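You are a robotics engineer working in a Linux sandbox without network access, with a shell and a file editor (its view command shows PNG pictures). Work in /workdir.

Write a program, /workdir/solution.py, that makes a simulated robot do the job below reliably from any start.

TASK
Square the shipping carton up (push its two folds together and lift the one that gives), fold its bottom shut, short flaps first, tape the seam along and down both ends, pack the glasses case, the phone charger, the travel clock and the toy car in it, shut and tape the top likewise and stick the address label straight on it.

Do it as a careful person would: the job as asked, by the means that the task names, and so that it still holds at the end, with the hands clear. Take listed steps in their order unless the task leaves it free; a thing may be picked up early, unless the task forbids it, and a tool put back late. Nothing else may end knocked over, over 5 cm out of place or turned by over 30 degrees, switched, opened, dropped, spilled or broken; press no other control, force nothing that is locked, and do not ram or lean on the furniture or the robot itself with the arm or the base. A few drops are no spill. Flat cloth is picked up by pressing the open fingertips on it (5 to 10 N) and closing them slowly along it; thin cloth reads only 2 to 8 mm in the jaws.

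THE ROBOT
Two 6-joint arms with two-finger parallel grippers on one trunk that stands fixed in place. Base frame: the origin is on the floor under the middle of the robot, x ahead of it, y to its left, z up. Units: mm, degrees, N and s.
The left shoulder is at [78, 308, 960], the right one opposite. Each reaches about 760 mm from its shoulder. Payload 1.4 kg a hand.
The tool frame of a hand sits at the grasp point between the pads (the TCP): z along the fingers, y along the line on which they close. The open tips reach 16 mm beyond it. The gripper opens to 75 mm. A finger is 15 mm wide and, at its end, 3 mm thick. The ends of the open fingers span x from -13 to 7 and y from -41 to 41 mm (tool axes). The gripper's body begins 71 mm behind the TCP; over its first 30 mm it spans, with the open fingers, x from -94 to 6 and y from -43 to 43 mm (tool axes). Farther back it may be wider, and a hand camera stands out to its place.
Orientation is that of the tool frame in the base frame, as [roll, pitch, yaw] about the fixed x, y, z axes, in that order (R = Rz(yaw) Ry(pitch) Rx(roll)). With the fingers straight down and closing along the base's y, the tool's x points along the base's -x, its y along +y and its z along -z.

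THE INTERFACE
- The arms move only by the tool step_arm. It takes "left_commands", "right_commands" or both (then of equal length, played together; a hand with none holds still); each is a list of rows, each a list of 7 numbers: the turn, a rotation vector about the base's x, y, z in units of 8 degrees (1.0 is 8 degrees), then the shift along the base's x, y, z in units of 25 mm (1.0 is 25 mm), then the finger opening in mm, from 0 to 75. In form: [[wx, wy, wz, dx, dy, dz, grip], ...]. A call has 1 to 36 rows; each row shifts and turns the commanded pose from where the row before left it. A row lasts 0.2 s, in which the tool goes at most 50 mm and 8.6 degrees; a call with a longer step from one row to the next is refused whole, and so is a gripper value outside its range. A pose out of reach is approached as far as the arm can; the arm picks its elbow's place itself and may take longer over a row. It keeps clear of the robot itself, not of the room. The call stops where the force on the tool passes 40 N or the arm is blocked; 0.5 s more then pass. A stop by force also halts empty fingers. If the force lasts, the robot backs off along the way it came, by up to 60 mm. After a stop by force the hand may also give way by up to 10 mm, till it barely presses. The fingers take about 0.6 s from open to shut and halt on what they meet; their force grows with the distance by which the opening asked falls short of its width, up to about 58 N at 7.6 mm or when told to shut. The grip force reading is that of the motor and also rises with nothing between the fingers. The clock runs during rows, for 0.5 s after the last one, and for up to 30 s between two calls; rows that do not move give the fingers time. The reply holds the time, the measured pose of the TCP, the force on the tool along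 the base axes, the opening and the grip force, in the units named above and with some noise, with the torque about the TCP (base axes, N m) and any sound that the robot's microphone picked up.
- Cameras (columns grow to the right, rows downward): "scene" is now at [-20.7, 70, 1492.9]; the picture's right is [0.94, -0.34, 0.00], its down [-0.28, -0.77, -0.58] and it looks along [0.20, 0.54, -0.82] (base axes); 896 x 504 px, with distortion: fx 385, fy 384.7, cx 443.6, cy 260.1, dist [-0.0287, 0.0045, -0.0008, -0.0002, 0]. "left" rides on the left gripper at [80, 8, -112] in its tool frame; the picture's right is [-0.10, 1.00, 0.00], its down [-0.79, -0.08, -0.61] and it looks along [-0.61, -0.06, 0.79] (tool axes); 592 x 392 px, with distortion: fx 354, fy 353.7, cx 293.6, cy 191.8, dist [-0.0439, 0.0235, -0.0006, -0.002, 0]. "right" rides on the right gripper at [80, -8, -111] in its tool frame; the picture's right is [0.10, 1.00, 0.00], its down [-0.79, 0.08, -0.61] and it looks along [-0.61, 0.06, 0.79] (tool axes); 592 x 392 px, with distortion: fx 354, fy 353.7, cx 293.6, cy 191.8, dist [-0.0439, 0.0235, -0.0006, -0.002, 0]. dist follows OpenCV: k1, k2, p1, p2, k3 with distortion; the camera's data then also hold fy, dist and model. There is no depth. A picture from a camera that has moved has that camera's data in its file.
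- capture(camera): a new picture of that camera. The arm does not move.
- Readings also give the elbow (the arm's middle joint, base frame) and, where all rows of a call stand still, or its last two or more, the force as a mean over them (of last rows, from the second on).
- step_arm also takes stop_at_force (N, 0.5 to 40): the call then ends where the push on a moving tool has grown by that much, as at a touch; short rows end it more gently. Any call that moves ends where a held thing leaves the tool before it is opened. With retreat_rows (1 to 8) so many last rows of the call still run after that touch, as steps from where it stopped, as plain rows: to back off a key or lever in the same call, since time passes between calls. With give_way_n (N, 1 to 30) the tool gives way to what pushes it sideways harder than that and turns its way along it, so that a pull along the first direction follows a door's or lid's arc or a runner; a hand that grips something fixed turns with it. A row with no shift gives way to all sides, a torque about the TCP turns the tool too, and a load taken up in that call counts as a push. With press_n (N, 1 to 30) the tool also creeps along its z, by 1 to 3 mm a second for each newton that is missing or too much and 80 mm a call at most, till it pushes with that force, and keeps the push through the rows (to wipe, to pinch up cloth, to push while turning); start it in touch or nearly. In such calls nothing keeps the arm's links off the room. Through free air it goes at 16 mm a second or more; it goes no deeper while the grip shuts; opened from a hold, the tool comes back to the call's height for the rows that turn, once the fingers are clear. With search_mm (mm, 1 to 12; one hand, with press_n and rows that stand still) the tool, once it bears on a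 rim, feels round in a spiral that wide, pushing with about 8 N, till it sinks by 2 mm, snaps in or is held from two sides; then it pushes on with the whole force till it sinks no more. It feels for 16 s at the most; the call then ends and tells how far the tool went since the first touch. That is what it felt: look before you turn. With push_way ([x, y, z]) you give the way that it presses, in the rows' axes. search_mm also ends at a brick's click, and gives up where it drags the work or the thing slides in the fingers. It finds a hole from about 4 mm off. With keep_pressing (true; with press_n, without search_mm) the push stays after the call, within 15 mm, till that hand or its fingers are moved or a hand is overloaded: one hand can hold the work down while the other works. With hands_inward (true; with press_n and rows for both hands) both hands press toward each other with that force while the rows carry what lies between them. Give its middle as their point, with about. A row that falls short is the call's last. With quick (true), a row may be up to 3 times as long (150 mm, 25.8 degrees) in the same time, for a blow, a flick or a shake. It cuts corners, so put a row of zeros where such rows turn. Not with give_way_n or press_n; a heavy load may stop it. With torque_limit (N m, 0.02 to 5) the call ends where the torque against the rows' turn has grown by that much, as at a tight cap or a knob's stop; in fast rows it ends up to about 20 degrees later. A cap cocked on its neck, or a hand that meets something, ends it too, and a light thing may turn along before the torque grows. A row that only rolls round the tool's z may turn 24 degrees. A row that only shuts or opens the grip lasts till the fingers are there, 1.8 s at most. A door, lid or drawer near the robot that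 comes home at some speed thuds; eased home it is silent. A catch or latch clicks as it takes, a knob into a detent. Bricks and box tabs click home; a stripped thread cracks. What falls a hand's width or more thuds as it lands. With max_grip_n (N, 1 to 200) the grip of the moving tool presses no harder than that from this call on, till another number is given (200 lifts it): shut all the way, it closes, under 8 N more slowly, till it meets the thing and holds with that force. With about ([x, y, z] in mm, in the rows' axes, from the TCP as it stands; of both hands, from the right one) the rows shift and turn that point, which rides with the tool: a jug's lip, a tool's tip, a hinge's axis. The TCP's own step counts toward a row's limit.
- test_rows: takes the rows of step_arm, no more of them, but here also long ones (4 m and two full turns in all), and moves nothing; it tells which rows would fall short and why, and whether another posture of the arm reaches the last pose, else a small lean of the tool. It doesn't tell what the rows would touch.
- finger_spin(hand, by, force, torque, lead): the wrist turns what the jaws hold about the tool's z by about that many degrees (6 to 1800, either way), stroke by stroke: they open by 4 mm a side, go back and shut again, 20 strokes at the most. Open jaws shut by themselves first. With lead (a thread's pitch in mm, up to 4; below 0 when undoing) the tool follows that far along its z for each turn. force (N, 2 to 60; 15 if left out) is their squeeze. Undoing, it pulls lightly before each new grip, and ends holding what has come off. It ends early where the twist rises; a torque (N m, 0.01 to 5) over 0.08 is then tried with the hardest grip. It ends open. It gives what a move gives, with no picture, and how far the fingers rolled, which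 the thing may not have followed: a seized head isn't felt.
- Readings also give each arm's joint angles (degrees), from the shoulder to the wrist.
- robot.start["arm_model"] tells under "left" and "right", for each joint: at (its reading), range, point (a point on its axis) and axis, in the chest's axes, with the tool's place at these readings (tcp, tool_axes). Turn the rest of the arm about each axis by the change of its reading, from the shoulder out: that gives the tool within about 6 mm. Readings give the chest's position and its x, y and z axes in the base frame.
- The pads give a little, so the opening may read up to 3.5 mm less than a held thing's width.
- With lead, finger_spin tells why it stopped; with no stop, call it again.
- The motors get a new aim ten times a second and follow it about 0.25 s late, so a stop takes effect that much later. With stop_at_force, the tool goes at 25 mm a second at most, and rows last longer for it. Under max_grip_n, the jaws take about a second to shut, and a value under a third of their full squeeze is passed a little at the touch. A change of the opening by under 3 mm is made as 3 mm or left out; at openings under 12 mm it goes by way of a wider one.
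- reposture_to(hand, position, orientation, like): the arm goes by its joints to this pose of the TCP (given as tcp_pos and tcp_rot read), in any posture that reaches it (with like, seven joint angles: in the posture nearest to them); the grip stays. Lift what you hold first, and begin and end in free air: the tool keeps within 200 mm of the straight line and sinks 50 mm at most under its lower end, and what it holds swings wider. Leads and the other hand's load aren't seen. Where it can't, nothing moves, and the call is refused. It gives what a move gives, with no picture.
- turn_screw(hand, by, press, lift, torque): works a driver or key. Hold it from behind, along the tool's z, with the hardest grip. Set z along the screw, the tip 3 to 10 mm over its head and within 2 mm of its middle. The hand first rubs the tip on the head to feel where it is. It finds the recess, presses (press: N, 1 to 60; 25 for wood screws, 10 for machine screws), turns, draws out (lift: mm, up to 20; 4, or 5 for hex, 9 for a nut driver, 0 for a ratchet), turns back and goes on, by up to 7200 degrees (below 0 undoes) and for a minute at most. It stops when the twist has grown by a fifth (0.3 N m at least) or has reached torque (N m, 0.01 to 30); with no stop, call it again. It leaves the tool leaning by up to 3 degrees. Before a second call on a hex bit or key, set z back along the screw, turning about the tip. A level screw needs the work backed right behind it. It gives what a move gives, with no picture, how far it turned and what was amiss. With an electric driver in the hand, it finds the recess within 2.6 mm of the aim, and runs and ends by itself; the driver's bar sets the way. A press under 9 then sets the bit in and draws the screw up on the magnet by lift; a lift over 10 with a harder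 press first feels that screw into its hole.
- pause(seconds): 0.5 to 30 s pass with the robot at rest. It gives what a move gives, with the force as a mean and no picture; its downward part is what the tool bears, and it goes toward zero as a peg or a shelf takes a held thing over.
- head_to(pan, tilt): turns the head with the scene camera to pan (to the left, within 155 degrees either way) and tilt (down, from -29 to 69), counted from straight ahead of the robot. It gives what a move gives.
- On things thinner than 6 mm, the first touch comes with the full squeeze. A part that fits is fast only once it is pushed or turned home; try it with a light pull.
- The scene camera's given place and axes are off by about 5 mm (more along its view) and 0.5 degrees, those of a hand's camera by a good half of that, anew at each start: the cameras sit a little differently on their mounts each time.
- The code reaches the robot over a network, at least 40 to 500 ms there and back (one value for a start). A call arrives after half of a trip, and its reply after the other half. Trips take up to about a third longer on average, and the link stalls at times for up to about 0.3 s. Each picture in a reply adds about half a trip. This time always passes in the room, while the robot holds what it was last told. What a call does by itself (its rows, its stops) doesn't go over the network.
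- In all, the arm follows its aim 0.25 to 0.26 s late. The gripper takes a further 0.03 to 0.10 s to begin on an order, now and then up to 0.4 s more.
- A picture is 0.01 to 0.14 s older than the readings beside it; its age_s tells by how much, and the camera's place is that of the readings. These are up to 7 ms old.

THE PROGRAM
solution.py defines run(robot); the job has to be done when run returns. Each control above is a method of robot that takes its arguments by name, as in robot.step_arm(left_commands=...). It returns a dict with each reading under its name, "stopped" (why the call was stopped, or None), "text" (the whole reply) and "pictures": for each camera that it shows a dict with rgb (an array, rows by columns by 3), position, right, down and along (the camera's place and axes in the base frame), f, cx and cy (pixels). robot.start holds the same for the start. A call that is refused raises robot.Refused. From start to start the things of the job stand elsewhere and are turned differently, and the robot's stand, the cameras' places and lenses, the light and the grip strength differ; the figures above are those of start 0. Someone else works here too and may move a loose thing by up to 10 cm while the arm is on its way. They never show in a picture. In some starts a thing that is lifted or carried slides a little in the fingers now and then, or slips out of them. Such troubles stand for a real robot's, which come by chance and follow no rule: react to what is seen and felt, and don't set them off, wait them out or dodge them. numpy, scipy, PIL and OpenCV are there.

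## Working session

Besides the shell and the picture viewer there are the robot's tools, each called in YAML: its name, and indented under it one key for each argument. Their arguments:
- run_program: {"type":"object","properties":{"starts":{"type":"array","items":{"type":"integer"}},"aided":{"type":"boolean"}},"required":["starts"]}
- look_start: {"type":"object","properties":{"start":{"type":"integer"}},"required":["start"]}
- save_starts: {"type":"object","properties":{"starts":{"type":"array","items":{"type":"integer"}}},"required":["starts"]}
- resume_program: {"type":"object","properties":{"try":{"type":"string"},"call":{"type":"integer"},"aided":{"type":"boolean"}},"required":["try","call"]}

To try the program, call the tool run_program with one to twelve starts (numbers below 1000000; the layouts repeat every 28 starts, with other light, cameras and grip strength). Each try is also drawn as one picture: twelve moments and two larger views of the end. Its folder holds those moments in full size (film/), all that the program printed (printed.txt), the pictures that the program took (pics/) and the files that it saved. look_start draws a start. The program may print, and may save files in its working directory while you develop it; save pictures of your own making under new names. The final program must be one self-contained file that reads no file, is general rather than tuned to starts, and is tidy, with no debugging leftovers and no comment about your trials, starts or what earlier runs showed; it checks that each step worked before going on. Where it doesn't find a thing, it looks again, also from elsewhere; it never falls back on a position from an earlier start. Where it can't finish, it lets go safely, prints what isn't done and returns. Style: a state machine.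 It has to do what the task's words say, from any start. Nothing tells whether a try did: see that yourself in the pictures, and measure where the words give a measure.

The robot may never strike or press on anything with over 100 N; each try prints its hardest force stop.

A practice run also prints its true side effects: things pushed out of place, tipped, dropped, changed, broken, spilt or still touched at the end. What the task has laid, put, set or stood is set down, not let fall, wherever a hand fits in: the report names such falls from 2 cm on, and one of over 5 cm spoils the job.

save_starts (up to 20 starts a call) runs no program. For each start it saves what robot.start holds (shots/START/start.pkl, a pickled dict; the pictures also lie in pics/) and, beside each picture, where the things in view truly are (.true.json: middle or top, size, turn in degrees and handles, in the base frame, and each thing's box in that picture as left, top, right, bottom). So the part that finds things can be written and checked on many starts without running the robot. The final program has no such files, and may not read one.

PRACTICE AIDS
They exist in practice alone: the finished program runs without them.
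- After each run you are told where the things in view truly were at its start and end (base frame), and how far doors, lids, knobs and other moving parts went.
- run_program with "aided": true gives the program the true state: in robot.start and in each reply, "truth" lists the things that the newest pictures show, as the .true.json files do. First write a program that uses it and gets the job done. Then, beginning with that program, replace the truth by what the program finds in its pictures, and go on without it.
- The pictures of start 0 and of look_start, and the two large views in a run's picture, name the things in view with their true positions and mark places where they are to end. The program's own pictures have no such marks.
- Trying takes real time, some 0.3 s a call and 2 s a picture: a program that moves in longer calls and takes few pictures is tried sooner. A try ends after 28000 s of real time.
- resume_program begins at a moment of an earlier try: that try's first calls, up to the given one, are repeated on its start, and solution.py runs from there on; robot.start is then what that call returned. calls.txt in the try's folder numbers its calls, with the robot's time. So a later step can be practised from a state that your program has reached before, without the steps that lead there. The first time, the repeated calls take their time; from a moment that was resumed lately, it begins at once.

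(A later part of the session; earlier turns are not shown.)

run_program:
  starts: [77,78,79,80,81,82,83,85,86,87,88,89]
  aided: true

```text
start 77: the program ran to its end; ended at 1856 s after 721 calls; force stops 0; side effects: none; picture: runs/100_start77/film.png
truly, at the start (base frame, mm): shipping carton middle [459.0, 247.0, 742.0], turned -89.0 degrees; glasses case middle [469.0, -222.0, 762.0], turned 93.0 degrees; shipping carton inside top [415.0, 246.0, 818.0], turned -89.0 degrees; phone charger middle [561.0, -297.0, 758.0], turned 87.0 degrees; travel clock middle [563.0, -221.0, 772.0], turned 96.0 degrees; toy car middle [561.0, -143.0, 763.0], turned 94.0 degrees; address label middle [703.0, -145.0, 815.0], turned -53.0 degrees; shipping carton back bottom flap middle [374.0, 95.0, 751.0], turned to 0.0 degrees (shut 90.0, open 0.0); shipping carton front bottom flap middle [370.0, 245.0, 742.0], turned to 0.0 degrees (shut 90.0, open 0.0); shipping carton left bottom flap middle [373.0, 280.0, 748.0], turned to 0.0 degrees (shut 90.0, open 0.0); shipping carton right bottom flap middle [379.0, 60.0, 744.0], turned to -0.0 degrees (shut 90.0, open 0.0); shipping carton back wall middle [463.0, 97.0, 751.0], turned to 178.0 degrees (shut 90.0, open 0.0); shipping carton left wall middle [458.0, 282.0, 748.0], turned to 2.0 degrees (shut 90.0, open 0.0); shipping carton right wall middle [464.0, 62.0, 744.0], turned to 2.0 degrees (shut 90.0, open 0.0); shipping carton back top flap middle [552.0, 100.0, 751.0], turned to 0.0 degrees (shut 90.0, open 0.0); shipping carton front top flap middle [548.0, 250.0, 742.0], turned to 0.0 degrees (shut 90.0, open 0.0)
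truly, at the end (base frame, mm): address label middle [470.0, 43.0, 845.0], turned -126.0 degrees
truly, parts that move: shipping carton back bottom flap turns from 90 (shut) to 0 (open) degrees: 0 at the start, -1.1 to 90.4 on the way, 90 at the end; shipping carton front bottom flap turns from 90 (shut) to 0 (open) degrees: 0 at the start, 0 to 90.4 on the way, 90 at the end; shipping carton left bottom flap turns from 90 (shut) to 0 (open) degrees: 0 at the start, -0.2 to 162.6 on the way, 89.7 at the end; shipping carton right bottom flap turns from 90 (shut) to 0 (open) degrees: -0 at the start, -0.7 to 165.3 on the way, 89.7 at the end; shipping carton back wall turns from 90 (shut) to 0 (open) degrees: 178 at the start, 45 to 178 on the way, 89.2 at the end; shipping carton left wall turns from 90 (shut) to 0 (open) degrees: 2 at the start, 2 to 135 on the way, 90.8 at the end; shipping carton right wall turns from 90 (shut) to 0 (open) degrees: 2 at the start, 2 to 90.9 on the way, 90.8 at the end; shipping carton back top flap turns from 90 (shut) to 0 (open) degrees: 0 at the start, -1.6 to 90.3 on the way, 90.3 at the end
121 fold_short_flaps the carton is out of square

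start 78: the program ran to its end; ended at 789 s after 348 calls; force stops 0; side effects: none; picture: runs/100_start78/film.png
truly, at the start (base frame, mm): shipping carton middle [383.0, -57.0, 742.0], turned -102.0 degrees; glasses case middle [277.0, -572.0, 762.0], turned -120.0 degrees; shipping carton inside top [339.0, -48.0, 818.0], turned -102.0 degrees; phone charger middle [241.0, -458.0, 758.0], turned -126.0 degrees; travel clock middle [198.0, -520.0, 772.0], turned -117.0 degrees; toy car middle [157.0, -586.0, 763.0], turned -119.0 degrees; address label middle [447.0, -522.0, 815.0], turned -99.0 degrees; shipping carton left bottom flap middle [307.0, -6.0, 748.0], turned to 0.0 degrees (shut 90.0, open 0.0); shipping carton front bottom flap middle [296.0, -39.0, 742.0], turned to 0.0 degrees (shut 90.0, open 0.0); lost property tray middle [238.0, -547.0, 747.0], turned -122.0 degrees; shipping carton left wall middle [390.0, -23.0, 748.0], turned to 2.0 degrees (shut 90.0, open 0.0); shipping carton back bottom flap middle [266.0, -186.0, 751.0], turned to 0.0 degrees (shut 90.0, open 0.0); shipping carton back wall middle [353.0, -204.0, 751.0], turned to 178.0 degrees (shut 90.0, open 0.0); shipping carton right bottom flap middle [262.0, -221.0, 744.0], turned to -0.0 degrees (shut 90.0, open 0.0); shipping carton left top flap middle [473.0, -40.0, 748.0], turned to 0.0 degrees (shut 90.0, open 0.0); shipping carton front top flap middle [470.0, -75.0, 742.0], turned to 0.0 degrees (shut 90.0, open 0.0)
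truly, at the end (base frame, mm): shipping carton middle [460.0, -40.0, 780.0], turned -90.0 degrees; glasses case middle [277.0, -572.0, 762.0], turned -120.0 degrees; shipping carton inside top [428.0, -52.0, 862.0], turned -90.0 degrees; travel clock middle [198.0, -520.0, 772.0], turned -117.0 degrees; toy car middle [157.0, -586.0, 763.0], turned -119.0 degrees; shipping carton front bottom flap middle [372.0, -41.0, 794.0], turned to 0.7 degrees (shut 90.0, open 0.0); shipping carton back bottom flap middle [375.0, -192.0, 795.0], turned to 0.5 degrees (shut 90.0, open 0.0); shipping carton right wall middle [460.0, -224.0, 761.0], turned to 8.1 degrees (shut 90.0, open 0.0); shipping carton right bottom flap middle [376.0, -225.0, 774.0], turned to -1.3 degrees (shut 90.0, open 0.0); shipping carton back wall middle [462.0, -190.0, 781.0], turned to 171.9 degrees (shut 90.0, open 0.0); shipping carton left bottom flap middle [378.0, -8.0, 813.0], turned to -0.4 degrees (shut 90.0, open 0.0); shipping carton back top flap middle [550.0, -189.0, 767.0], turned to -0.3 degrees (shut 90.0, open 0.0); shipping carton left wall middle [462.0, -6.0, 800.0], turned to 8.1 degrees (shut 90.0, open 0.0); shipping carton front top flap middle [547.0, -38.0, 767.0], turned to 1.3 degrees (shut 90.0, open 0.0); shipping carton left top flap middle [546.0, -5.0, 787.0], turned to -0.8 degrees (shut 90.0, open 0.0); label feeder middle [472.0, -526.0, 777.0], turned -99.0 degrees
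truly, parts that move: shipping carton left bottom flap turns from 90 (shut) to 0 (open) degrees: 0 at the start, -1.1 to 0.5 on the way, -0.4 at the end; shipping carton front bottom flap turns from 90 (shut) to 0 (open) degrees: 0 at the start, 0 to 1.6 on the way, 0.7 at the end; shipping carton left wall turns from 90 (shut) to 0 (open) degrees: 2 at the start, 2 to 23.2 on the way, 8.1 at the end; shipping carton back bottom flap turns from 90 (shut) to 0 (open) degrees: 0 at the start, -0.5 to 2.7 on the way, 0.5 at the end; shipping carton back wall turns from 90 (shut) to 0 (open) degrees: 178 at the start, 156.8 to 178 on the way, 171.9 at the end; shipping carton right bottom flap turns from 90 (shut) to 0 (open) degrees: -0 at the start, -1.3 to 0.2 on the way, -1.3 at the end; shipping carton left top flap turns from 90 (shut) to 0 (open) degrees: 0 at the start, -0.9 to 0 on the way, -0.8 at the end; shipping carton front top flap turns from 90 (shut) to 0 (open) degrees: 0 at the start, -1.7 to 1.4 on the way, 1.3 at the end
81 square_up the finger has slipped off the fold
136 square_up the carton has fallen flat again
198 square_up the finger has slipped off the fold
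253 square_up the carton has fallen flat again
303 square_up the carton has fallen flat again
348 square_up the finger has slipped off the fold

start 79: the program ran to its end; ended at 1979 s after 806 calls; force stops 0; side effects: none; picture: runs/100_start79/film.png
truly, at the start (base frame, mm): glasses case middle [278.0, -450.0, 762.0], turned -112.0 degrees; shipping carton inside top [460.0, -45.0, 818.0], turned -124.0 degrees; phone charger middle [227.0, -342.0, 758.0], turned -118.0 degrees; travel clock middle [193.0, -410.0, 772.0], turned -109.0 degrees; address label middle [401.0, -494.0, 815.0], turned -124.0 degrees; lost property tray middle [236.0, -431.0, 747.0], turned -114.0 degrees; label feeder middle [423.0, -509.0, 777.0], turned -124.0 degrees; shipping carton back bottom flap middle [339.0, -144.0, 751.0], turned to 0.0 degrees (shut 90.0, open 0.0); shipping carton front bottom flap middle [423.0, -20.0, 742.0], turned to 0.0 degrees (shut 90.0, open 0.0); shipping carton right bottom flap middle [323.0, -176.0, 744.0], turned to -0.0 degrees (shut 90.0, open 0.0); shipping carton left bottom flap middle [446.0, 7.0, 748.0], turned to 0.0 degrees (shut 90.0, open 0.0); shipping carton right wall middle [393.0, -223.0, 744.0], turned to 2.0 degrees (shut 90.0, open 0.0); shipping carton right top flap middle [463.0, -271.0, 744.0], turned to -0.0 degrees (shut 90.0, open 0.0); shipping carton back wall middle [413.0, -194.0, 751.0], turned to 178.0 degrees (shut 90.0, open 0.0); shipping carton back top flap middle [486.0, -244.0, 751.0], turned to 0.0 degrees (shut 90.0, open 0.0); shipping carton left wall middle [516.0, -41.0, 748.0], turned to 2.0 degrees (shut 90.0, open 0.0)
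truly, at the end (base frame, mm): shipping carton middle [601.0, -113.0, 792.0], turned -124.0 degrees; address label middle [495.0, -93.0, 848.0], turned -35.0 degrees
truly, parts that move: shipping carton back bottom flap turns from 90 (shut) to 0 (open) degrees: 0 at the start, -0.5 to 90.6 on the way, 90.1 at the end; shipping carton front bottom flap turns from 90 (shut) to 0 (open) degrees: 0 at the start, -0.4 to 90.7 on the way, 90.2 at the end; shipping carton right bottom flap turns from 90 (shut) to 0 (open) degrees: -0 at the start, -0.8 to 162.7 on the way, 89.9 at the end; shipping carton left bottom flap turns from 90 (shut) to 0 (open) degrees: 0 at the start, -0.7 to 164.9 on the way, 89.8 at the end; shipping carton right wall turns from 90 (shut) to 0 (open) degrees: 2 at the start, 2 to 89.8 on the way, 89.7 at the end; shipping carton right top flap turns from 90 (shut) to 0 (open) degrees: -0 at the start, -0 to 164 on the way, 89.9 at the end; shipping carton back wall turns from 90 (shut) to 0 (open) degrees: 178 at the start, 45 to 178 on the way, 90.3 at the end; shipping carton back top flap turns from 90 (shut) to 0 (open) degrees: 0 at the start, -2 to 90.3 on the way, 90.2 at the end
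139 fold_short_flaps a short flap still stands up
171 fold_short_flaps a short flap still stands up
620 tape the arm was stopped (out of reach)

start 80: the program ran to its end; ended at 1982 s after 709 calls; force stops 0; side effects: none; picture: runs/100_start80/film.png
truly, at the start (base frame, mm): glasses case middle [530.0, -142.0, 762.0], turned -77.0 degrees; shipping carton inside top [318.0, 207.0, 818.0], turned -71.0 degrees; phone charger middle [426.0, -83.0, 758.0], turned -83.0 degrees; travel clock middle [437.0, -157.0, 772.0], turned -74.0 degrees; toy car middle [451.0, -234.0, 763.0], turned -76.0 degrees; address label middle [679.0, -130.0, 815.0], turned -95.0 degrees; shipping carton left wall middle [349.0, 255.0, 748.0], turned to 2.0 degrees (shut 90.0, open 0.0); shipping carton left bottom flap middle [268.0, 228.0, 748.0], turned to 0.0 degrees (shut 90.0, open 0.0); shipping carton front bottom flap middle [276.0, 193.0, 742.0], turned to 0.0 degrees (shut 90.0, open 0.0); shipping carton left top flap middle [429.0, 282.0, 748.0], turned to 0.0 degrees (shut 90.0, open 0.0); shipping carton front top flap middle [444.0, 250.0, 742.0], turned to 0.0 degrees (shut 90.0, open 0.0); shipping carton back wall middle [408.0, 79.0, 751.0], turned to 178.0 degrees (shut 90.0, open 0.0); shipping carton back bottom flap middle [323.0, 51.0, 751.0], turned to 0.0 degrees (shut 90.0, open 0.0); shipping carton back top flap middle [492.0, 108.0, 751.0], turned to 0.0 degrees (shut 90.0, open 0.0); red tape gun middle [357.0, 476.0, 769.0], turned 6.0 degrees; lost property tray middle [484.0, -150.0, 747.0], turned -79.0 degrees
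truly, at the end (base frame, mm): shipping carton middle [515.0, 200.0, 792.0], turned -24.0 degrees; address label middle [436.0, 119.0, 845.0], turned -114.0 degrees
truly, parts that move: shipping carton left wall turns from 90 (shut) to 0 (open) degrees: 2 at the start, 2 to 135 on the way, 87.5 at the end; shipping carton left bottom flap turns from 90 (shut) to 0 (open) degrees: 0 at the start, -1.1 to 163.1 on the way, 89.7 at the end; shipping carton front bottom flap turns from 90 (shut) to 0 (open) degrees: 0 at the start, -0.8 to 90.4 on the way, 90 at the end; shipping carton left top flap turns from 90 (shut) to 0 (open) degrees: 0 at the start, -0.5 to 134.1 on the way, 90 at the end; shipping carton front top flap turns from 90 (shut) to 0 (open) degrees: 0 at the start, -3.8 to 90.3 on the way, 90.2 at the end; shipping carton back wall turns from 90 (shut) to 0 (open) degrees: 178 at the start, 45 to 178 on the way, 92.5 at the end; shipping carton back bottom flap turns from 90 (shut) to 0 (open) degrees: 0 at the start, -3.6 to 90.4 on the way, 90 at the end; shipping carton back top flap turns from 90 (shut) to 0 (open) degrees: 0 at the start, -1.3 to 90.3 on the way, 90.3 at the end

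start 81: the program ran to its end; ended at 3341 s after 1461 calls; force stops 0; side effects: none; picture: runs/100_start81/film.png
truly, at the start (base frame, mm): shipping carton middle [493.0, -21.0, 742.0], turned -96.0 degrees; glasses case middle [390.0, -398.0, 762.0], turned -99.0 degrees; shipping carton inside top [448.0, -16.0, 818.0], turned -96.0 degrees; phone charger middle [315.0, -305.0, 758.0], turned -105.0 degrees; travel clock middle [298.0, -378.0, 772.0], turned -96.0 degrees; toy car middle [283.0, -455.0, 763.0], turned -98.0 degrees; address label middle [560.0, -439.0, 815.0], turned -79.0 degrees; lost property tray middle [344.0, -389.0, 747.0], turned -101.0 degrees; shipping carton front bottom flap middle [404.0, -11.0, 742.0], turned to 0.0 degrees (shut 90.0, open 0.0); shipping carton left bottom flap middle [412.0, 23.0, 748.0], turned to 0.0 degrees (shut 90.0, open 0.0); shipping carton back bottom flap middle [389.0, -160.0, 751.0], turned to 0.0 degrees (shut 90.0, open 0.0); shipping carton right bottom flap middle [389.0, -196.0, 744.0], turned to -0.0 degrees (shut 90.0, open 0.0); shipping carton left wall middle [496.0, 14.0, 748.0], turned to 2.0 degrees (shut 90.0, open 0.0); shipping carton right wall middle [473.0, -205.0, 744.0], turned to 2.0 degrees (shut 90.0, open 0.0); shipping carton back wall middle [477.0, -170.0, 751.0], turned to 178.0 degrees (shut 90.0, open 0.0); label feeder middle [585.0, -434.0, 777.0], turned -79.0 degrees
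truly, at the end (base frame, mm): address label middle [466.0, 33.0, 845.0], turned -134.0 degrees
truly, parts that move: shipping carton front bottom flap turns from 90 (shut) to 0 (open) degrees: 0 at the start, 0 to 90.3 on the way, 90 at the end; shipping carton left bottom flap turns from 90 (shut) to 0 (open) degrees: 0 at the start, -1.4 to 162.2 on the way, 89.7 at the end; shipping carton back bottom flap turns from 90 (shut) to 0 (open) degrees: 0 at the start, -1.4 to 90.3 on the way, 90 at the end; shipping carton right bottom flap turns from 90 (shut) to 0 (open) degrees: -0 at the start, -1.5 to 165.1 on the way, 89.7 at the end; shipping carton left wall turns from 90 (shut) to 0 (open) degrees: 2 at the start, 2 to 135 on the way, 87.5 at the end; shipping carton right wall turns from 90 (shut) to 0 (open) degrees: 2 at the start, 2 to 91 on the way, 87.5 at the end; shipping carton back wall turns from 90 (shut) to 0 (open) degrees: 178 at the start, 45 to 178 on the way, 92.5 at the end; shipping carton left top flap turns from 90 (shut) to 0 (open) degrees: 0 at the start, 0 to 134 on the way, 90 at the end
232 tape the tape has not stuck all the way
289 tape the tape has not stuck all the way
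349 tape the tape has not stuck all the way
408 tape the tape has not stuck all the way
542 tape the tape has not stuck all the way
597 tape the tape has not stuck all the way
652 tape the tape has not stuck all the way
1019 tape the tape has not stuck all the way
1076 tape the tape has not stuck all the way
1135 tape the tape has not stuck all the way
1252 tape the tape has not stuck all the way
1305 tape the tape has not stuck all the way
1362 tape the tape has not stuck all the way

start 82: the program ran to its end; ended at 2115 s after 786 calls; force stops 0; side effects: none; picture: runs/100_start82/film.png
truly, at the start (base frame, mm): glasses case middle [486.0, -403.0, 762.0], turned -73.0 degrees; shipping carton inside top [475.0, 25.0, 818.0], turned -94.0 degrees; phone charger middle [379.0, -351.0, 758.0], turned -79.0 degrees; travel clock middle [395.0, -425.0, 772.0], turned -70.0 degrees; toy car middle [415.0, -500.0, 763.0], turned -72.0 degrees; address label middle [665.0, -358.0, 815.0], turned -101.0 degrees; shipping carton front bottom flap middle [431.0, 28.0, 742.0], turned to 0.0 degrees (shut 90.0, open 0.0); shipping carton left bottom flap middle [438.0, 63.0, 748.0], turned to 0.0 degrees (shut 90.0, open 0.0); shipping carton back bottom flap middle [420.0, -122.0, 751.0], turned to 0.0 degrees (shut 90.0, open 0.0); shipping carton right bottom flap middle [422.0, -157.0, 744.0], turned to -0.0 degrees (shut 90.0, open 0.0); shipping carton left wall middle [523.0, 56.0, 748.0], turned to 2.0 degrees (shut 90.0, open 0.0); shipping carton back wall middle [509.0, -128.0, 751.0], turned to 178.0 degrees (shut 90.0, open 0.0); lost property tray middle [442.0, -415.0, 747.0], turned -75.0 degrees; shipping carton left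 top flap middle [607.0, 50.0, 748.0], turned to 0.0 degrees (shut 90.0, open 0.0); shipping carton front top flap middle [609.0, 15.0, 742.0], turned to 0.0 degrees (shut 90.0, open 0.0); shipping carton back top flap middle [598.0, -135.0, 751.0], turned to 0.0 degrees (shut 90.0, open 0.0)
truly, at the end (base frame, mm): address label middle [416.0, -24.0, 845.0], turned -124.0 degrees
truly, parts that move: shipping carton front bottom flap turns from 90 (shut) to 0 (open) degrees: 0 at the start, -0.8 to 90.4 on the way, 90 at the end; shipping carton left bottom flap turns from 90 (shut) to 0 (open) degrees: 0 at the start, -0.5 to 165.7 on the way, 89.7 at the end; shipping carton back bottom flap turns from 90 (shut) to 0 (open) degrees: 0 at the start, -1.3 to 90.4 on the way, 90 at the end; shipping carton right bottom flap turns from 90 (shut) to 0 (open) degrees: -0 at the start, -0.1 to 164.1 on the way, 89.7 at the end; shipping carton left wall turns from 90 (shut) to 0 (open) degrees: 2 at the start, 2 to 135 on the way, 89.9 at the end; shipping carton back wall turns from 90 (shut) to 0 (open) degrees: 178 at the start, 45 to 178 on the way, 90.1 at the end; shipping carton left top flap turns from 90 (shut) to 0 (open) degrees: 0 at the start, 0 to 134.3 on the way, 90 at the end; shipping carton front top flap turns from 90 (shut) to 0 (open) degrees: 0 at the start, -0.1 to 90.3 on the way, 90.2 at the end
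78 square_up the finger has slipped off the fold
329 tape the arm was stopped (stopped in row 9 (left hand):

start 83: the program ran to its end; ended at 1923 s after 664 calls; force stops 0; side effects: none; picture: runs/100_start83/film.png
truly, at the start (base frame, mm): shipping carton middle [448.0, 25.0, 742.0], turned -88.0 degrees; glasses case middle [306.0, -433.0, 762.0], turned 170.0 degrees; shipping carton inside top [404.0, 24.0, 818.0], turned -88.0 degrees; phone charger middle [401.0, -361.0, 758.0], turned 164.0 degrees; travel clock middle [328.0, -342.0, 772.0], turned 173.0 degrees; toy car middle [252.0, -325.0, 763.0], turned 171.0 degrees; address label middle [514.0, -417.0, 815.0], turned -96.0 degrees; lost property tray middle [316.0, -388.0, 747.0], turned 168.0 degrees; shipping carton front bottom flap middle [359.0, 22.0, 742.0], turned to 0.0 degrees (shut 90.0, open 0.0); shipping carton left bottom flap middle [362.0, 58.0, 748.0], turned to 0.0 degrees (shut 90.0, open 0.0); shipping carton back bottom flap middle [364.0, -127.0, 751.0], turned to 0.0 degrees (shut 90.0, open 0.0); shipping carton left wall middle [447.0, 60.0, 748.0], turned to 2.0 degrees (shut 90.0, open 0.0); shipping carton right bottom flap middle [369.0, -162.0, 744.0], turned to -0.0 degrees (shut 90.0, open 0.0); shipping carton back wall middle [452.0, -125.0, 751.0], turned to 178.0 degrees (shut 90.0, open 0.0); shipping carton right wall middle [453.0, -160.0, 744.0], turned to 2.0 degrees (shut 90.0, open 0.0); label feeder middle [540.0, -420.0, 777.0], turned -96.0 degrees
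truly, at the end (base frame, mm): shipping carton middle [460.0, -74.0, 792.0], turned -124.0 degrees; address label middle [356.0, -61.0, 845.0], turned -31.0 degrees
truly, parts that move: shipping carton front bottom flap turns from 90 (shut) to 0 (open) degrees: 0 at the start, 0 to 90.3 on the way, 90 at the end; shipping carton left bottom flap turns from 90 (shut) to 0 (open) degrees: 0 at the start, -1.1 to 164.8 on the way, 89.7 at the end; shipping carton back bottom flap turns from 90 (shut) to 0 (open) degrees: 0 at the start, -1.2 to 90.3 on the way, 90 at the end; shipping carton left wall turns from 90 (shut) to 0 (open) degrees: 2 at the start, 2 to 135 on the way, 87.5 at the end; shipping carton right bottom flap turns from 90 (shut) to 0 (open) degrees: -0 at the start, -0 to 165.1 on the way, 89.7 at the end; shipping carton back wall turns from 90 (shut) to 0 (open) degrees: 178 at the start, 45 to 178 on the way, 92.5 at the end; shipping carton right wall turns from 90 (shut) to 0 (open) degrees: 2 at the start, 2 to 89.2 on the way, 87.5 at the end; shipping carton left top flap turns from 90 (shut) to 0 (open) degrees: 0 at the start, 0 to 134 on the way, 89.9 at the end
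628 stick_label the carton has been moved

start 85: the program ran to its end; ended at 2007 s after 756 calls; force stops 0; side effects: none; picture: runs/100_start85/film.png
truly, at the start (base frame, mm): glasses case middle [306.0, -437.0, 762.0], turned -122.0 degrees; shipping carton inside top [504.0, -52.0, 818.0], turned -124.0 degrees; phone charger middle [274.0, -322.0, 758.0], turned -128.0 degrees; travel clock middle [229.0, -383.0, 772.0], turned -119.0 degrees; toy car middle [185.0, -448.0, 763.0], turned -121.0 degrees; address label middle [446.0, -502.0, 815.0], turned -124.0 degrees; lost property tray middle [267.0, -412.0, 747.0], turned -124.0 degrees; label feeder middle [468.0, -516.0, 777.0], turned -124.0 degrees; shipping carton back bottom flap middle [383.0, -152.0, 751.0], turned to 0.0 degrees (shut 90.0, open 0.0); shipping carton right bottom flap middle [367.0, -183.0, 744.0], turned to -0.0 degrees (shut 90.0, open 0.0); shipping carton front bottom flap middle [467.0, -27.0, 742.0], turned to 0.0 degrees (shut 90.0, open 0.0); shipping carton right wall middle [437.0, -231.0, 744.0], turned to 2.0 degrees (shut 90.0, open 0.0); shipping carton left bottom flap middle [490.0, -1.0, 748.0], turned to 0.0 degrees (shut 90.0, open 0.0); shipping carton right top flap middle [508.0, -278.0, 744.0], turned to -0.0 degrees (shut 90.0, open 0.0); shipping carton back wall middle [457.0, -201.0, 751.0], turned to 178.0 degrees (shut 90.0, open 0.0); shipping carton back top flap middle [531.0, -251.0, 751.0], turned to 0.0 degrees (shut 90.0, open 0.0)
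truly, at the end (base frame, mm): shipping carton middle [607.0, -82.0, 792.0], turned -97.0 degrees; address label middle [499.0, -116.0, 845.0], turned -7.0 degrees
truly, parts that move: shipping carton back bottom flap turns from 90 (shut) to 0 (open) degrees: 0 at the start, -6.8 to 90.4 on the way, 90 at the end; shipping carton right bottom flap turns from 90 (shut) to 0 (open) degrees: -0 at the start, -0.6 to 165.6 on the way, 89.7 at the end; shipping carton front bottom flap turns from 90 (shut) to 0 (open) degrees: 0 at the start, -7.1 to 90.3 on the way, 90 at the end; shipping carton right wall turns from 90 (shut) to 0 (open) degrees: 2 at the start, 2 to 88.1 on the way, 87.4 at the end; shipping carton left bottom flap turns from 90 (shut) to 0 (open) degrees: 0 at the start, -1.5 to 172 on the way, 89.7 at the end; shipping carton right top flap turns from 90 (shut) to 0 (open) degrees: -0 at the start, -0.9 to 163.5 on the way, 90 at the end; shipping carton back wall turns from 90 (shut) to 0 (open) degrees: 178 at the start, 45 to 178 on the way, 92.6 at the end; shipping carton back top flap turns from 90 (shut) to 0 (open) degrees: 0 at the start, -1.1 to 90.3 on the way, 90.3 at the end
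113 fold_short_flaps the carton is out of square
209 tape the gun is not to be seen
311 tape the gun is not to be seen

start 86: the program ran to its end; ended at 1906 s after 746 calls; force stops 0; side effects: none; picture: runs/100_start86/film.png
truly, at the start (base frame, mm): shipping carton middle [483.0, 196.0, 742.0], turned -57.0 degrees; glasses case middle [618.0, -252.0, 762.0], turned -74.0 degrees; shipping carton inside top [445.0, 172.0, 818.0], turned -57.0 degrees; phone charger middle [511.0, -200.0, 758.0], turned -80.0 degrees; travel clock middle [526.0, -274.0, 772.0], turned -71.0 degrees; toy car middle [546.0, -349.0, 763.0], turned -73.0 degrees; shipping carton left bottom flap middle [393.0, 179.0, 748.0], turned to 0.0 degrees (shut 90.0, open 0.0); shipping carton front bottom flap middle [408.0, 148.0, 742.0], turned to 0.0 degrees (shut 90.0, open 0.0); shipping carton back bottom flap middle [489.0, 21.0, 751.0], turned to 0.0 degrees (shut 90.0, open 0.0); shipping carton left wall middle [464.0, 225.0, 748.0], turned to 2.0 degrees (shut 90.0, open 0.0); shipping carton right bottom flap middle [511.0, -6.0, 744.0], turned to -0.0 degrees (shut 90.0, open 0.0); shipping carton back wall middle [564.0, 69.0, 751.0], turned to 178.0 degrees (shut 90.0, open 0.0); shipping carton left top flap middle [536.0, 271.0, 748.0], turned to 0.0 degrees (shut 90.0, open 0.0); shipping carton back top flap middle [639.0, 117.0, 751.0], turned to 0.0 degrees (shut 90.0, open 0.0); lost property tray middle [573.0, -264.0, 747.0], turned -76.0 degrees
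truly, at the end (base frame, mm): address label middle [479.0, 38.0, 845.0], turned -138.0 degrees
truly, parts that move: shipping carton left bottom flap turns from 90 (shut) to 0 (open) degrees: 0 at the start, 0 to 163.3 on the way, 89.7 at the end; shipping carton front bottom flap turns from 90 (shut) to 0 (open) degrees: 0 at the start, -0.3 to 90.3 on the way, 90 at the end; shipping carton back bottom flap turns from 90 (shut) to 0 (open) degrees: 0 at the start, -3.8 to 90.3 on the way, 90 at the end; shipping carton left wall turns from 90 (shut) to 0 (open) degrees: 2 at the start, 2 to 135 on the way, 90.9 at the end; shipping carton right bottom flap turns from 90 (shut) to 0 (open) degrees: -0 at the start, -0.1 to 164.8 on the way, 89.7 at the end; shipping carton back wall turns from 90 (shut) to 0 (open) degrees: 178 at the start, 45 to 178 on the way, 89.1 at the end; shipping carton left top flap turns from 90 (shut) to 0 (open) degrees: 0 at the start, -0.4 to 130.2 on the way, 90 at the end; shipping carton back top flap turns from 90 (shut) to 0 (open) degrees: 0 at the start, -1.1 to 90.3 on the way, 90.3 at the end
355 pack the charger has been moved
447 pack the case has been moved

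start 87: the program ran to its end; ended at 1663 s after 681 calls; force stops 0; side effects: lp label is still touched; picture: runs/100_start87/film.png
truly, at the start (base frame, mm): glasses case middle [478.0, -279.0, 762.0], turned -87.0 degrees; shipping carton inside top [429.0, 145.0, 818.0], turned -112.0 degrees; phone charger middle [386.0, -203.0, 758.0], turned -93.0 degrees; travel clock middle [383.0, -278.0, 772.0], turned -84.0 degrees; toy car middle [385.0, -356.0, 763.0], turned -86.0 degrees; address label middle [600.0, -232.0, 815.0], turned -75.0 degrees; shipping carton back bottom flap middle [332.0, 23.0, 751.0], turned to 0.0 degrees (shut 90.0, open 0.0); shipping carton front bottom flap middle [388.0, 162.0, 742.0], turned to 0.0 degrees (shut 90.0, open 0.0); shipping carton left bottom flap middle [404.0, 193.0, 748.0], turned to 0.0 degrees (shut 90.0, open 0.0); shipping carton back wall middle [414.0, -10.0, 751.0], turned to 178.0 degrees (shut 90.0, open 0.0); shipping carton left wall middle [483.0, 162.0, 748.0], turned to 2.0 degrees (shut 90.0, open 0.0); shipping carton right wall middle [401.0, -43.0, 744.0], turned to 2.0 degrees (shut 90.0, open 0.0); shipping carton back top flap middle [497.0, -43.0, 751.0], turned to 0.0 degrees (shut 90.0, open 0.0); shipping carton front top flap middle [552.0, 96.0, 742.0], turned to 0.0 degrees (shut 90.0, open 0.0); shipping carton left top flap middle [562.0, 130.0, 748.0], turned to 0.0 degrees (shut 90.0, open 0.0); shipping carton right top flap middle [480.0, -74.0, 744.0], turned to -0.0 degrees (shut 90.0, open 0.0)
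truly, at the end (base frame, mm): shipping carton middle [633.0, 38.0, 792.0], turned -57.0 degrees; address label middle [527.0, 15.0, 886.0], turned -146.0 degrees; shipping carton left top flap middle [528.0, 58.0, 839.0], turned to 90.0 degrees (shut 90.0, open 0.0); shipping carton back top flap middle [536.0, -25.0, 843.0], turned to 90.3 degrees (shut 90.0, open 0.0); shipping carton left wall middle [508.0, 90.0, 792.0], turned to 89.9 degrees (shut 90.0, open 0.0); shipping carton front top flap middle [601.0, 17.0, 843.0], turned to 90.2 degrees (shut 90.0, open 0.0); shipping carton back wall middle [504.0, -45.0, 792.0], turned to 90.1 degrees (shut 90.0, open 0.0); shipping carton right top flap middle [608.0, -66.0, 839.0], turned to 90.0 degrees (shut 90.0, open 0.0); label feeder middle [625.0, -225.0, 777.0], turned -75.0 degrees; carton leaflet middle [815.0, -3.0, 873.0], turned -81.0 degrees; red tape gun middle [456.0, 378.0, 769.0], turned -4.0 degrees; lost property tray middle [432.0, -280.0, 747.0], turned -89.0 degrees
truly, parts that move: shipping carton back bottom flap turns from 90 (shut) to 0 (open) degrees: 0 at the start, -1.2 to 90.3 on the way, 90 at the end; shipping carton front bottom flap turns from 90 (shut) to 0 (open) degrees: 0 at the start, 0 to 90.3 on the way, 90 at the end; shipping carton left bottom flap turns from 90 (shut) to 0 (open) degrees: 0 at the start, -0.9 to 165.1 on the way, 89.7 at the end; shipping carton back wall turns from 90 (shut) to 0 (open) degrees: 178 at the start, 45 to 178 on the way, 90.1 at the end; shipping carton left wall turns from 90 (shut) to 0 (open) degrees: 2 at the start, 2 to 135 on the way, 89.9 at the end; shipping carton right wall turns from 90 (shut) to 0 (open) degrees: 2 at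 the start, 2 to 92.4 on the way, 89.9 at the end; shipping carton back top flap turns from 90 (shut) to 0 (open) degrees: 0 at the start, -1.7 to 90.3 on the way, 90.3 at the end; shipping carton front top flap turns from 90 (shut) to 0 (open) degrees: 0 at the start, 0 to 90.3 on the way, 90.2 at the end
372 pack the case has been moved
624 take_label the arm was stopped (out of reach)
634 stick_label the carton has been moved
647 stick_label the carton has been moved
658 stick_label the carton has been moved
669 stick_label the carton has been moved
681 stick_label the carton has been moved

start 88: the program ran to its end; ended at 1793 s after 692 calls; force stops 0; side effects: none; picture: runs/100_start88/film.png
truly, at the start (base frame, mm): shipping carton middle [363.0, 254.0, 742.0], turned -48.0 degrees; glasses case middle [625.0, -87.0, 762.0], turned -50.0 degrees; shipping carton inside top [330.0, 224.0, 818.0], turned -48.0 degrees; phone charger middle [506.0, -83.0, 758.0], turned -56.0 degrees; travel clock middle [550.0, -144.0, 772.0], turned -47.0 degrees; toy car middle [598.0, -205.0, 763.0], turned -49.0 degrees; address label middle [754.0, -11.0, 815.0], turned -55.0 degrees; shipping carton left bottom flap middle [277.0, 223.0, 748.0], turned to 0.0 degrees (shut 90.0, open 0.0); shipping carton left wall middle [340.0, 280.0, 748.0], turned to 2.0 degrees (shut 90.0, open 0.0); shipping carton front bottom flap middle [297.0, 195.0, 742.0], turned to 0.0 degrees (shut 90.0, open 0.0); shipping carton left top flap middle [403.0, 337.0, 748.0], turned to 0.0 degrees (shut 90.0, open 0.0); shipping carton front top flap middle [429.0, 314.0, 742.0], turned to 0.0 degrees (shut 90.0, open 0.0); shipping carton back bottom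 flap middle [398.0, 83.0, 751.0], turned to 0.0 degrees (shut 90.0, open 0.0); shipping carton back wall middle [464.0, 143.0, 751.0], turned to 178.0 degrees (shut 90.0, open 0.0); shipping carton right bottom flap middle [424.0, 60.0, 744.0], turned to -0.0 degrees (shut 90.0, open 0.0); shipping carton back top flap middle [530.0, 202.0, 751.0], turned to 0.0 degrees (shut 90.0, open 0.0)
truly, at the end (base frame, mm): address label middle [438.0, 125.0, 845.0], turned -118.0 degrees
truly, parts that move: shipping carton left bottom flap turns from 90 (shut) to 0 (open) degrees: 0 at the start, -1 to 165.5 on the way, 89.7 at the end; shipping carton left wall turns from 90 (shut) to 0 (open) degrees: 2 at the start, 2 to 135 on the way, 88.4 at the end; shipping carton front bottom flap turns from 90 (shut) to 0 (open) degrees: 0 at the start, -0.7 to 90.3 on the way, 90 at the end; shipping carton left top flap turns from 90 (shut) to 0 (open) degrees: 0 at the start, -0.2 to 131.8 on the way, 90 at the end; shipping carton front top flap turns from 90 (shut) to 0 (open) degrees: 0 at the start, -1 to 90.3 on the way, 90.2 at the end; shipping carton back bottom flap turns from 90 (shut) to 0 (open) degrees: 0 at the start, -1.2 to 90.4 on the way, 90 at the end; shipping carton back wall turns from 90 (shut) to 0 (open) degrees: 178 at the start, 45 to 178 on the way, 91.6 at the end; shipping carton right bottom flap turns from 90 (shut) to 0 (open) degrees: -0 at the start, -0 to 163.1 on the way, 89.7 at the end
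117 fold_short_flaps the carton is out of square

start 89: the program ran to its end; ended at 1795 s after 720 calls; force stops 0; side effects: none; picture: runs/100_start89/film.png
truly, at the start (base frame, mm): glasses case middle [234.0, -360.0, 762.0], turned 92.0 degrees; phone charger middle [324.0, -438.0, 758.0], turned 86.0 degrees; travel clock middle [328.0, -363.0, 772.0], turned 95.0 degrees; toy car middle [328.0, -285.0, 763.0], turned 93.0 degrees; address label middle [496.0, -348.0, 815.0], turned -104.0 degrees; shipping carton back bottom flap middle [317.0, -40.0, 751.0], turned to 0.0 degrees (shut 90.0, open 0.0); shipping carton right bottom flap middle [313.0, -75.0, 744.0], turned to -0.0 degrees (shut 90.0, open 0.0); shipping carton front bottom flap middle [354.0, 105.0, 742.0], turned to 0.0 degrees (shut 90.0, open 0.0); lost property tray middle [280.0, -361.0, 747.0], turned 90.0 degrees; shipping carton left bottom flap middle [366.0, 138.0, 748.0], turned to 0.0 degrees (shut 90.0, open 0.0); shipping carton right wall middle [395.0, -96.0, 744.0], turned to 2.0 degrees (shut 90.0, open 0.0); shipping carton back wall middle [404.0, -62.0, 751.0], turned to 178.0 degrees (shut 90.0, open 0.0); shipping carton right top flap middle [477.0, -116.0, 744.0], turned to -0.0 degrees (shut 90.0, open 0.0); shipping carton left wall middle [448.0, 118.0, 748.0], turned to 2.0 degrees (shut 90.0, open 0.0); label feeder middle [521.0, -354.0, 777.0], turned -104.0 degrees; shipping carton back top flap middle [490.0, -83.0, 751.0], turned to 0.0 degrees (shut 90.0, open 0.0)
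truly, at the end (base frame, mm): address label middle [433.0, -27.0, 845.0], turned -154.0 degrees
truly, parts that move: shipping carton back bottom flap turns from 90 (shut) to 0 (open) degrees: 0 at the start, -2.6 to 90.3 on the way, 90 at the end; shipping carton right bottom flap turns from 90 (shut) to 0 (open) degrees: -0 at the start, -0 to 164.5 on the way, 89.7 at the end; shipping carton front bottom flap turns from 90 (shut) to 0 (open) degrees: 0 at the start, -3 to 90.3 on the way, 90 at the end; shipping carton left bottom flap turns from 90 (shut) to 0 (open) degrees: 0 at the start, 0 to 165.8 on the way, 89.7 at the end; shipping carton right wall turns from 90 (shut) to 0 (open) degrees: 2 at the start, 2 to 87.5 on the way, 87.5 at the end; shipping carton back wall turns from 90 (shut) to 0 (open) degrees: 178 at the start, 45 to 178 on the way, 92.5 at the end; shipping carton right top flap turns from 90 (shut) to 0 (open) degrees: -0 at the start, -0 to 162.7 on the way, 90.7 at the end; shipping carton left wall turns from 90 (shut) to 0 (open) degrees: 2 at the start, 2 to 135 on the way, 87.5 at the end
295 pack something is in the hand's way
321 pack something is in the hand's way
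559 tape the tape has not stuck all the way
```

```bash
cd /workdir; sed -n '/== square_up/,$p' runs/100_start78/log.txt | grep -v "restate\|reco \|back " | cut -c1-170 | head -60
```

```text
== square_up 53 t 84.5 cpu 12.0
  plan l 25/24 [121  -5   3  16 201] r 25/25 [120   0   0   0 180]
59 perf l 0,2,-4 p0 w0 r 1,1,-2 p0 w0  C=449,-98,742/-88/0
  seen 61 (456 -170 -86.5) L c2 [0 0 0 0] -> (456 -170 -88.1) L c2 [0 0 0 0] 0.99 err [ 4.  3. -0.] -0.1 
  seen 61 (372 -129 -101.5) L c2 [0 0 0 0] -> (333 -165 -95.7) L c2 [0 0 0 0] 0.17 err [-109.    8.   -0.] -7.7 
  plan l 9/6 [-8 38 -9] r 25/25 [25  0 35  0  0]
68 feel l 0,1,3 p4 w0 r 3,-2,4 p4 w75  C=449,-98,742/-88/0
  feel [2.1, 2.8]
69 squa l 1,1,-1 p0 w0 r 4,-2,4 p0 w75  C=449,-98,742/-88/0
70 squa r 6,-3,8 p0 w75  C=449,-98,742/-88/0
75 hold l 3,-2,5 p0 w0  C=449,-98,742/-88/0
80 hold l -5,-3,4 p13 w0  C=451,-98,742/-88/0
81 swin r -2,22,6 p4 w75  C=453,-94,743/-87/1
SETBACK the finger has slipped off the fold ['square_up', 'swing']
== recover 81 t 162.5 cpu 44.8
  seen 89 (456 -170 -88.1) L c2 [0 0 0 0] -> (465 -168 -87.6) L c2 [0 0 0 0] 0.99 err [ 5.  3. -0.] 0.4 
== square_up 89 t 174.3 cpu 45.2
  plan l 25/24 [123  -8   6  10 218] r 25/25 [120   0   0   0 180]
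96 perf l 2,1,-4 p0 w0 r 0,4,-5 p0 w0  C=450,-120,742/-86/0
  seen 98 (455 -196 -84.8) L c2 [0 0 0 0] -> (460 -192 -85.9) L c2 [0 0 0 0] 0.92 err [ 5.  3. -0.] 0.1 
  seen 98 (465 -168 -87.6) L c2 [0 0 0 0] -> (460 -192 -85.9) L c2 [0 0 0 0] 0.92 err [ 5.  3. -0.] 0.1 
  plan l 25/24 [126  -6   7  10 216] r 25/25 [120   0   0   0 180]
102 perf l 0,2,-2 p0 w0 r -1,0,-3 p0 w0  C=443,-127,742/-84/0
  seen 104 (451 -199 -83.7) L c2 [0 0 0 0] -> (456 -199 -84.0) L c2 [0 0 0 0] 0.97 err [ 5.  3. -0.] 0.0 
  seen 104 (460 -192 -85.9) L c2 [0 0 0 0] -> (456 -199 -84.0) L c2 [0 0 0 0] 0.97 err [ 5.  3. -0.] 0.0 
  plan l 14/9 [ 0 34 -7] r 23/21 [18 -7 35 10 14]
107 feel l -1,-1,3 p4 w0 r 2,-1,4 p4 w75  C=443,-127,742/-84/0
  feel [1.6, 3.5]
108 squa l 1,0,-1 p0 w0 r -2,0,-5 p0 w75  C=443,-127,742/-84/0
109 squa r 1,-2,0 p0 w75  C=443,-127,742/-84/0
112 hold l 0,-1,3 p0 w0  C=443,-127,742/-84/0
117 hold l -2,-1,-3 p13 w0  C=449,-129,742/-86/0
118 swin r 4,0,-3 p4 w75  C=450,-125,742/-85/0
119 swin r 1,2,0 p1 w75  C=450,-125,742/-85/0
120 squa r 0,1,-2 p0 w75  C=450,-125,742/-85/0
121 squa l -1,5,-4 p0 w0  C=449,-124,742/-85/0
122 hold l 0,3,0 p0 w0  C=449,-124,742/-85/0
127 hold l -1,-5,-3 p13 w0  C=454,-126,742/-86/0
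128 swin r 15,-4,-3 p4 w75 kbf=3 C=434,-105,816/-79/32
130 swin r -2,11,2 p3 w75  C=463,-93,742/-88/0
132 squa r 2,1,-1 p0 w75  C=463,-93,742/-88/0
133 squa l 0,-2,4 p0 w0  C=463,-93,742/-88/0
  seen 136 (450 -140 -84.0) L c78 [0 0 0 0] -> (471 -143 -87.0) L c49 [0 0 0 0] 0.41 err [ 5. -1. -0.] 1.0 
  seen 136 (456 -199 -84.0) L c2 [0 0 0 0] -> (472 -165 -87.1) L c2 [0 0 0 0] 0.91 err [ 5.  3. -0.] 0.9 
SETBACK the carton has fallen flat again ['square_up']
== recover 136 t 306.7 cpu 81.3
  seen 144 (472 -165 -87.1) L c2 [0 0 0 0] -> (472 -165 -87.1) L c2 [0 0 0 0] 0.93 err [ 5.  2. -0.] 0.9 
== square_up 144 t 314.3 cpu 81.6
  plan l 25/24 [123   0   7   9 217] r 25/25 [120   0   0   0 180]
153 perf l -2,0,0 p0 w0 r -2,3,-4 p0 w0  C=445,-39,742/-85/0
  seen 155 (452 -108 -84.9) L c2 [0 0 0 0] -> (456 -111 -84.8) L c2 [0 0 0 0] 0.91 err [ 5.  2. -0.] 0.2 
  seen 155 (472 -165 -87.1) L c2 [0 0 0 0] -> (456 -111 -84.8) L c2 [0 0 0 0] 0.91 err [ 5.  2. -0.] 0.2 
  plan l 25/25 [119  -2   1   1 185] r 25/25 [120   0   0   0 180]
161 perf l -2,-1,-4 p0 w0 r 1,-2,0 p0 w0  C=444,-38,742/-85/0
  seen 163 (449 -105 -85.0) L c2 [0 0 0 0] -> (455 -111 -84.8) L c2 [0 0 0 0] 0.94 err [ 5.  2. -0.] 0.2 
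  seen 163 (456 -111 -84.8) L c2 [0 0 0 0] -> (455 -111 -84.8) L c2 [0 0 0 0] 0.94 err [ 5.  2. -0.] 0.2 
  plan l 25/25 [119  -2   1   1 185] r 25/25 [120   0   0   0 180]
167 perf l -1,-1,-4 p0 w0 r -2,0,-4 p0 w0  C=443,-35,742/-86/0
  seen 169 (447 -103 -85.1) L c2 [0 0 0 0] -> (453 -108 -85.5) L c2 [0 0 0 0] 0.93 err [ 4.  2. -0.] 0.5 
  seen 169 (455 -111 -84.8) L c2 [0 0 0 0] -> (453 -108 -85.5) L c2 [0 0 0 0] 0.93 err [ 4.  2. -0.] 0.5 
```

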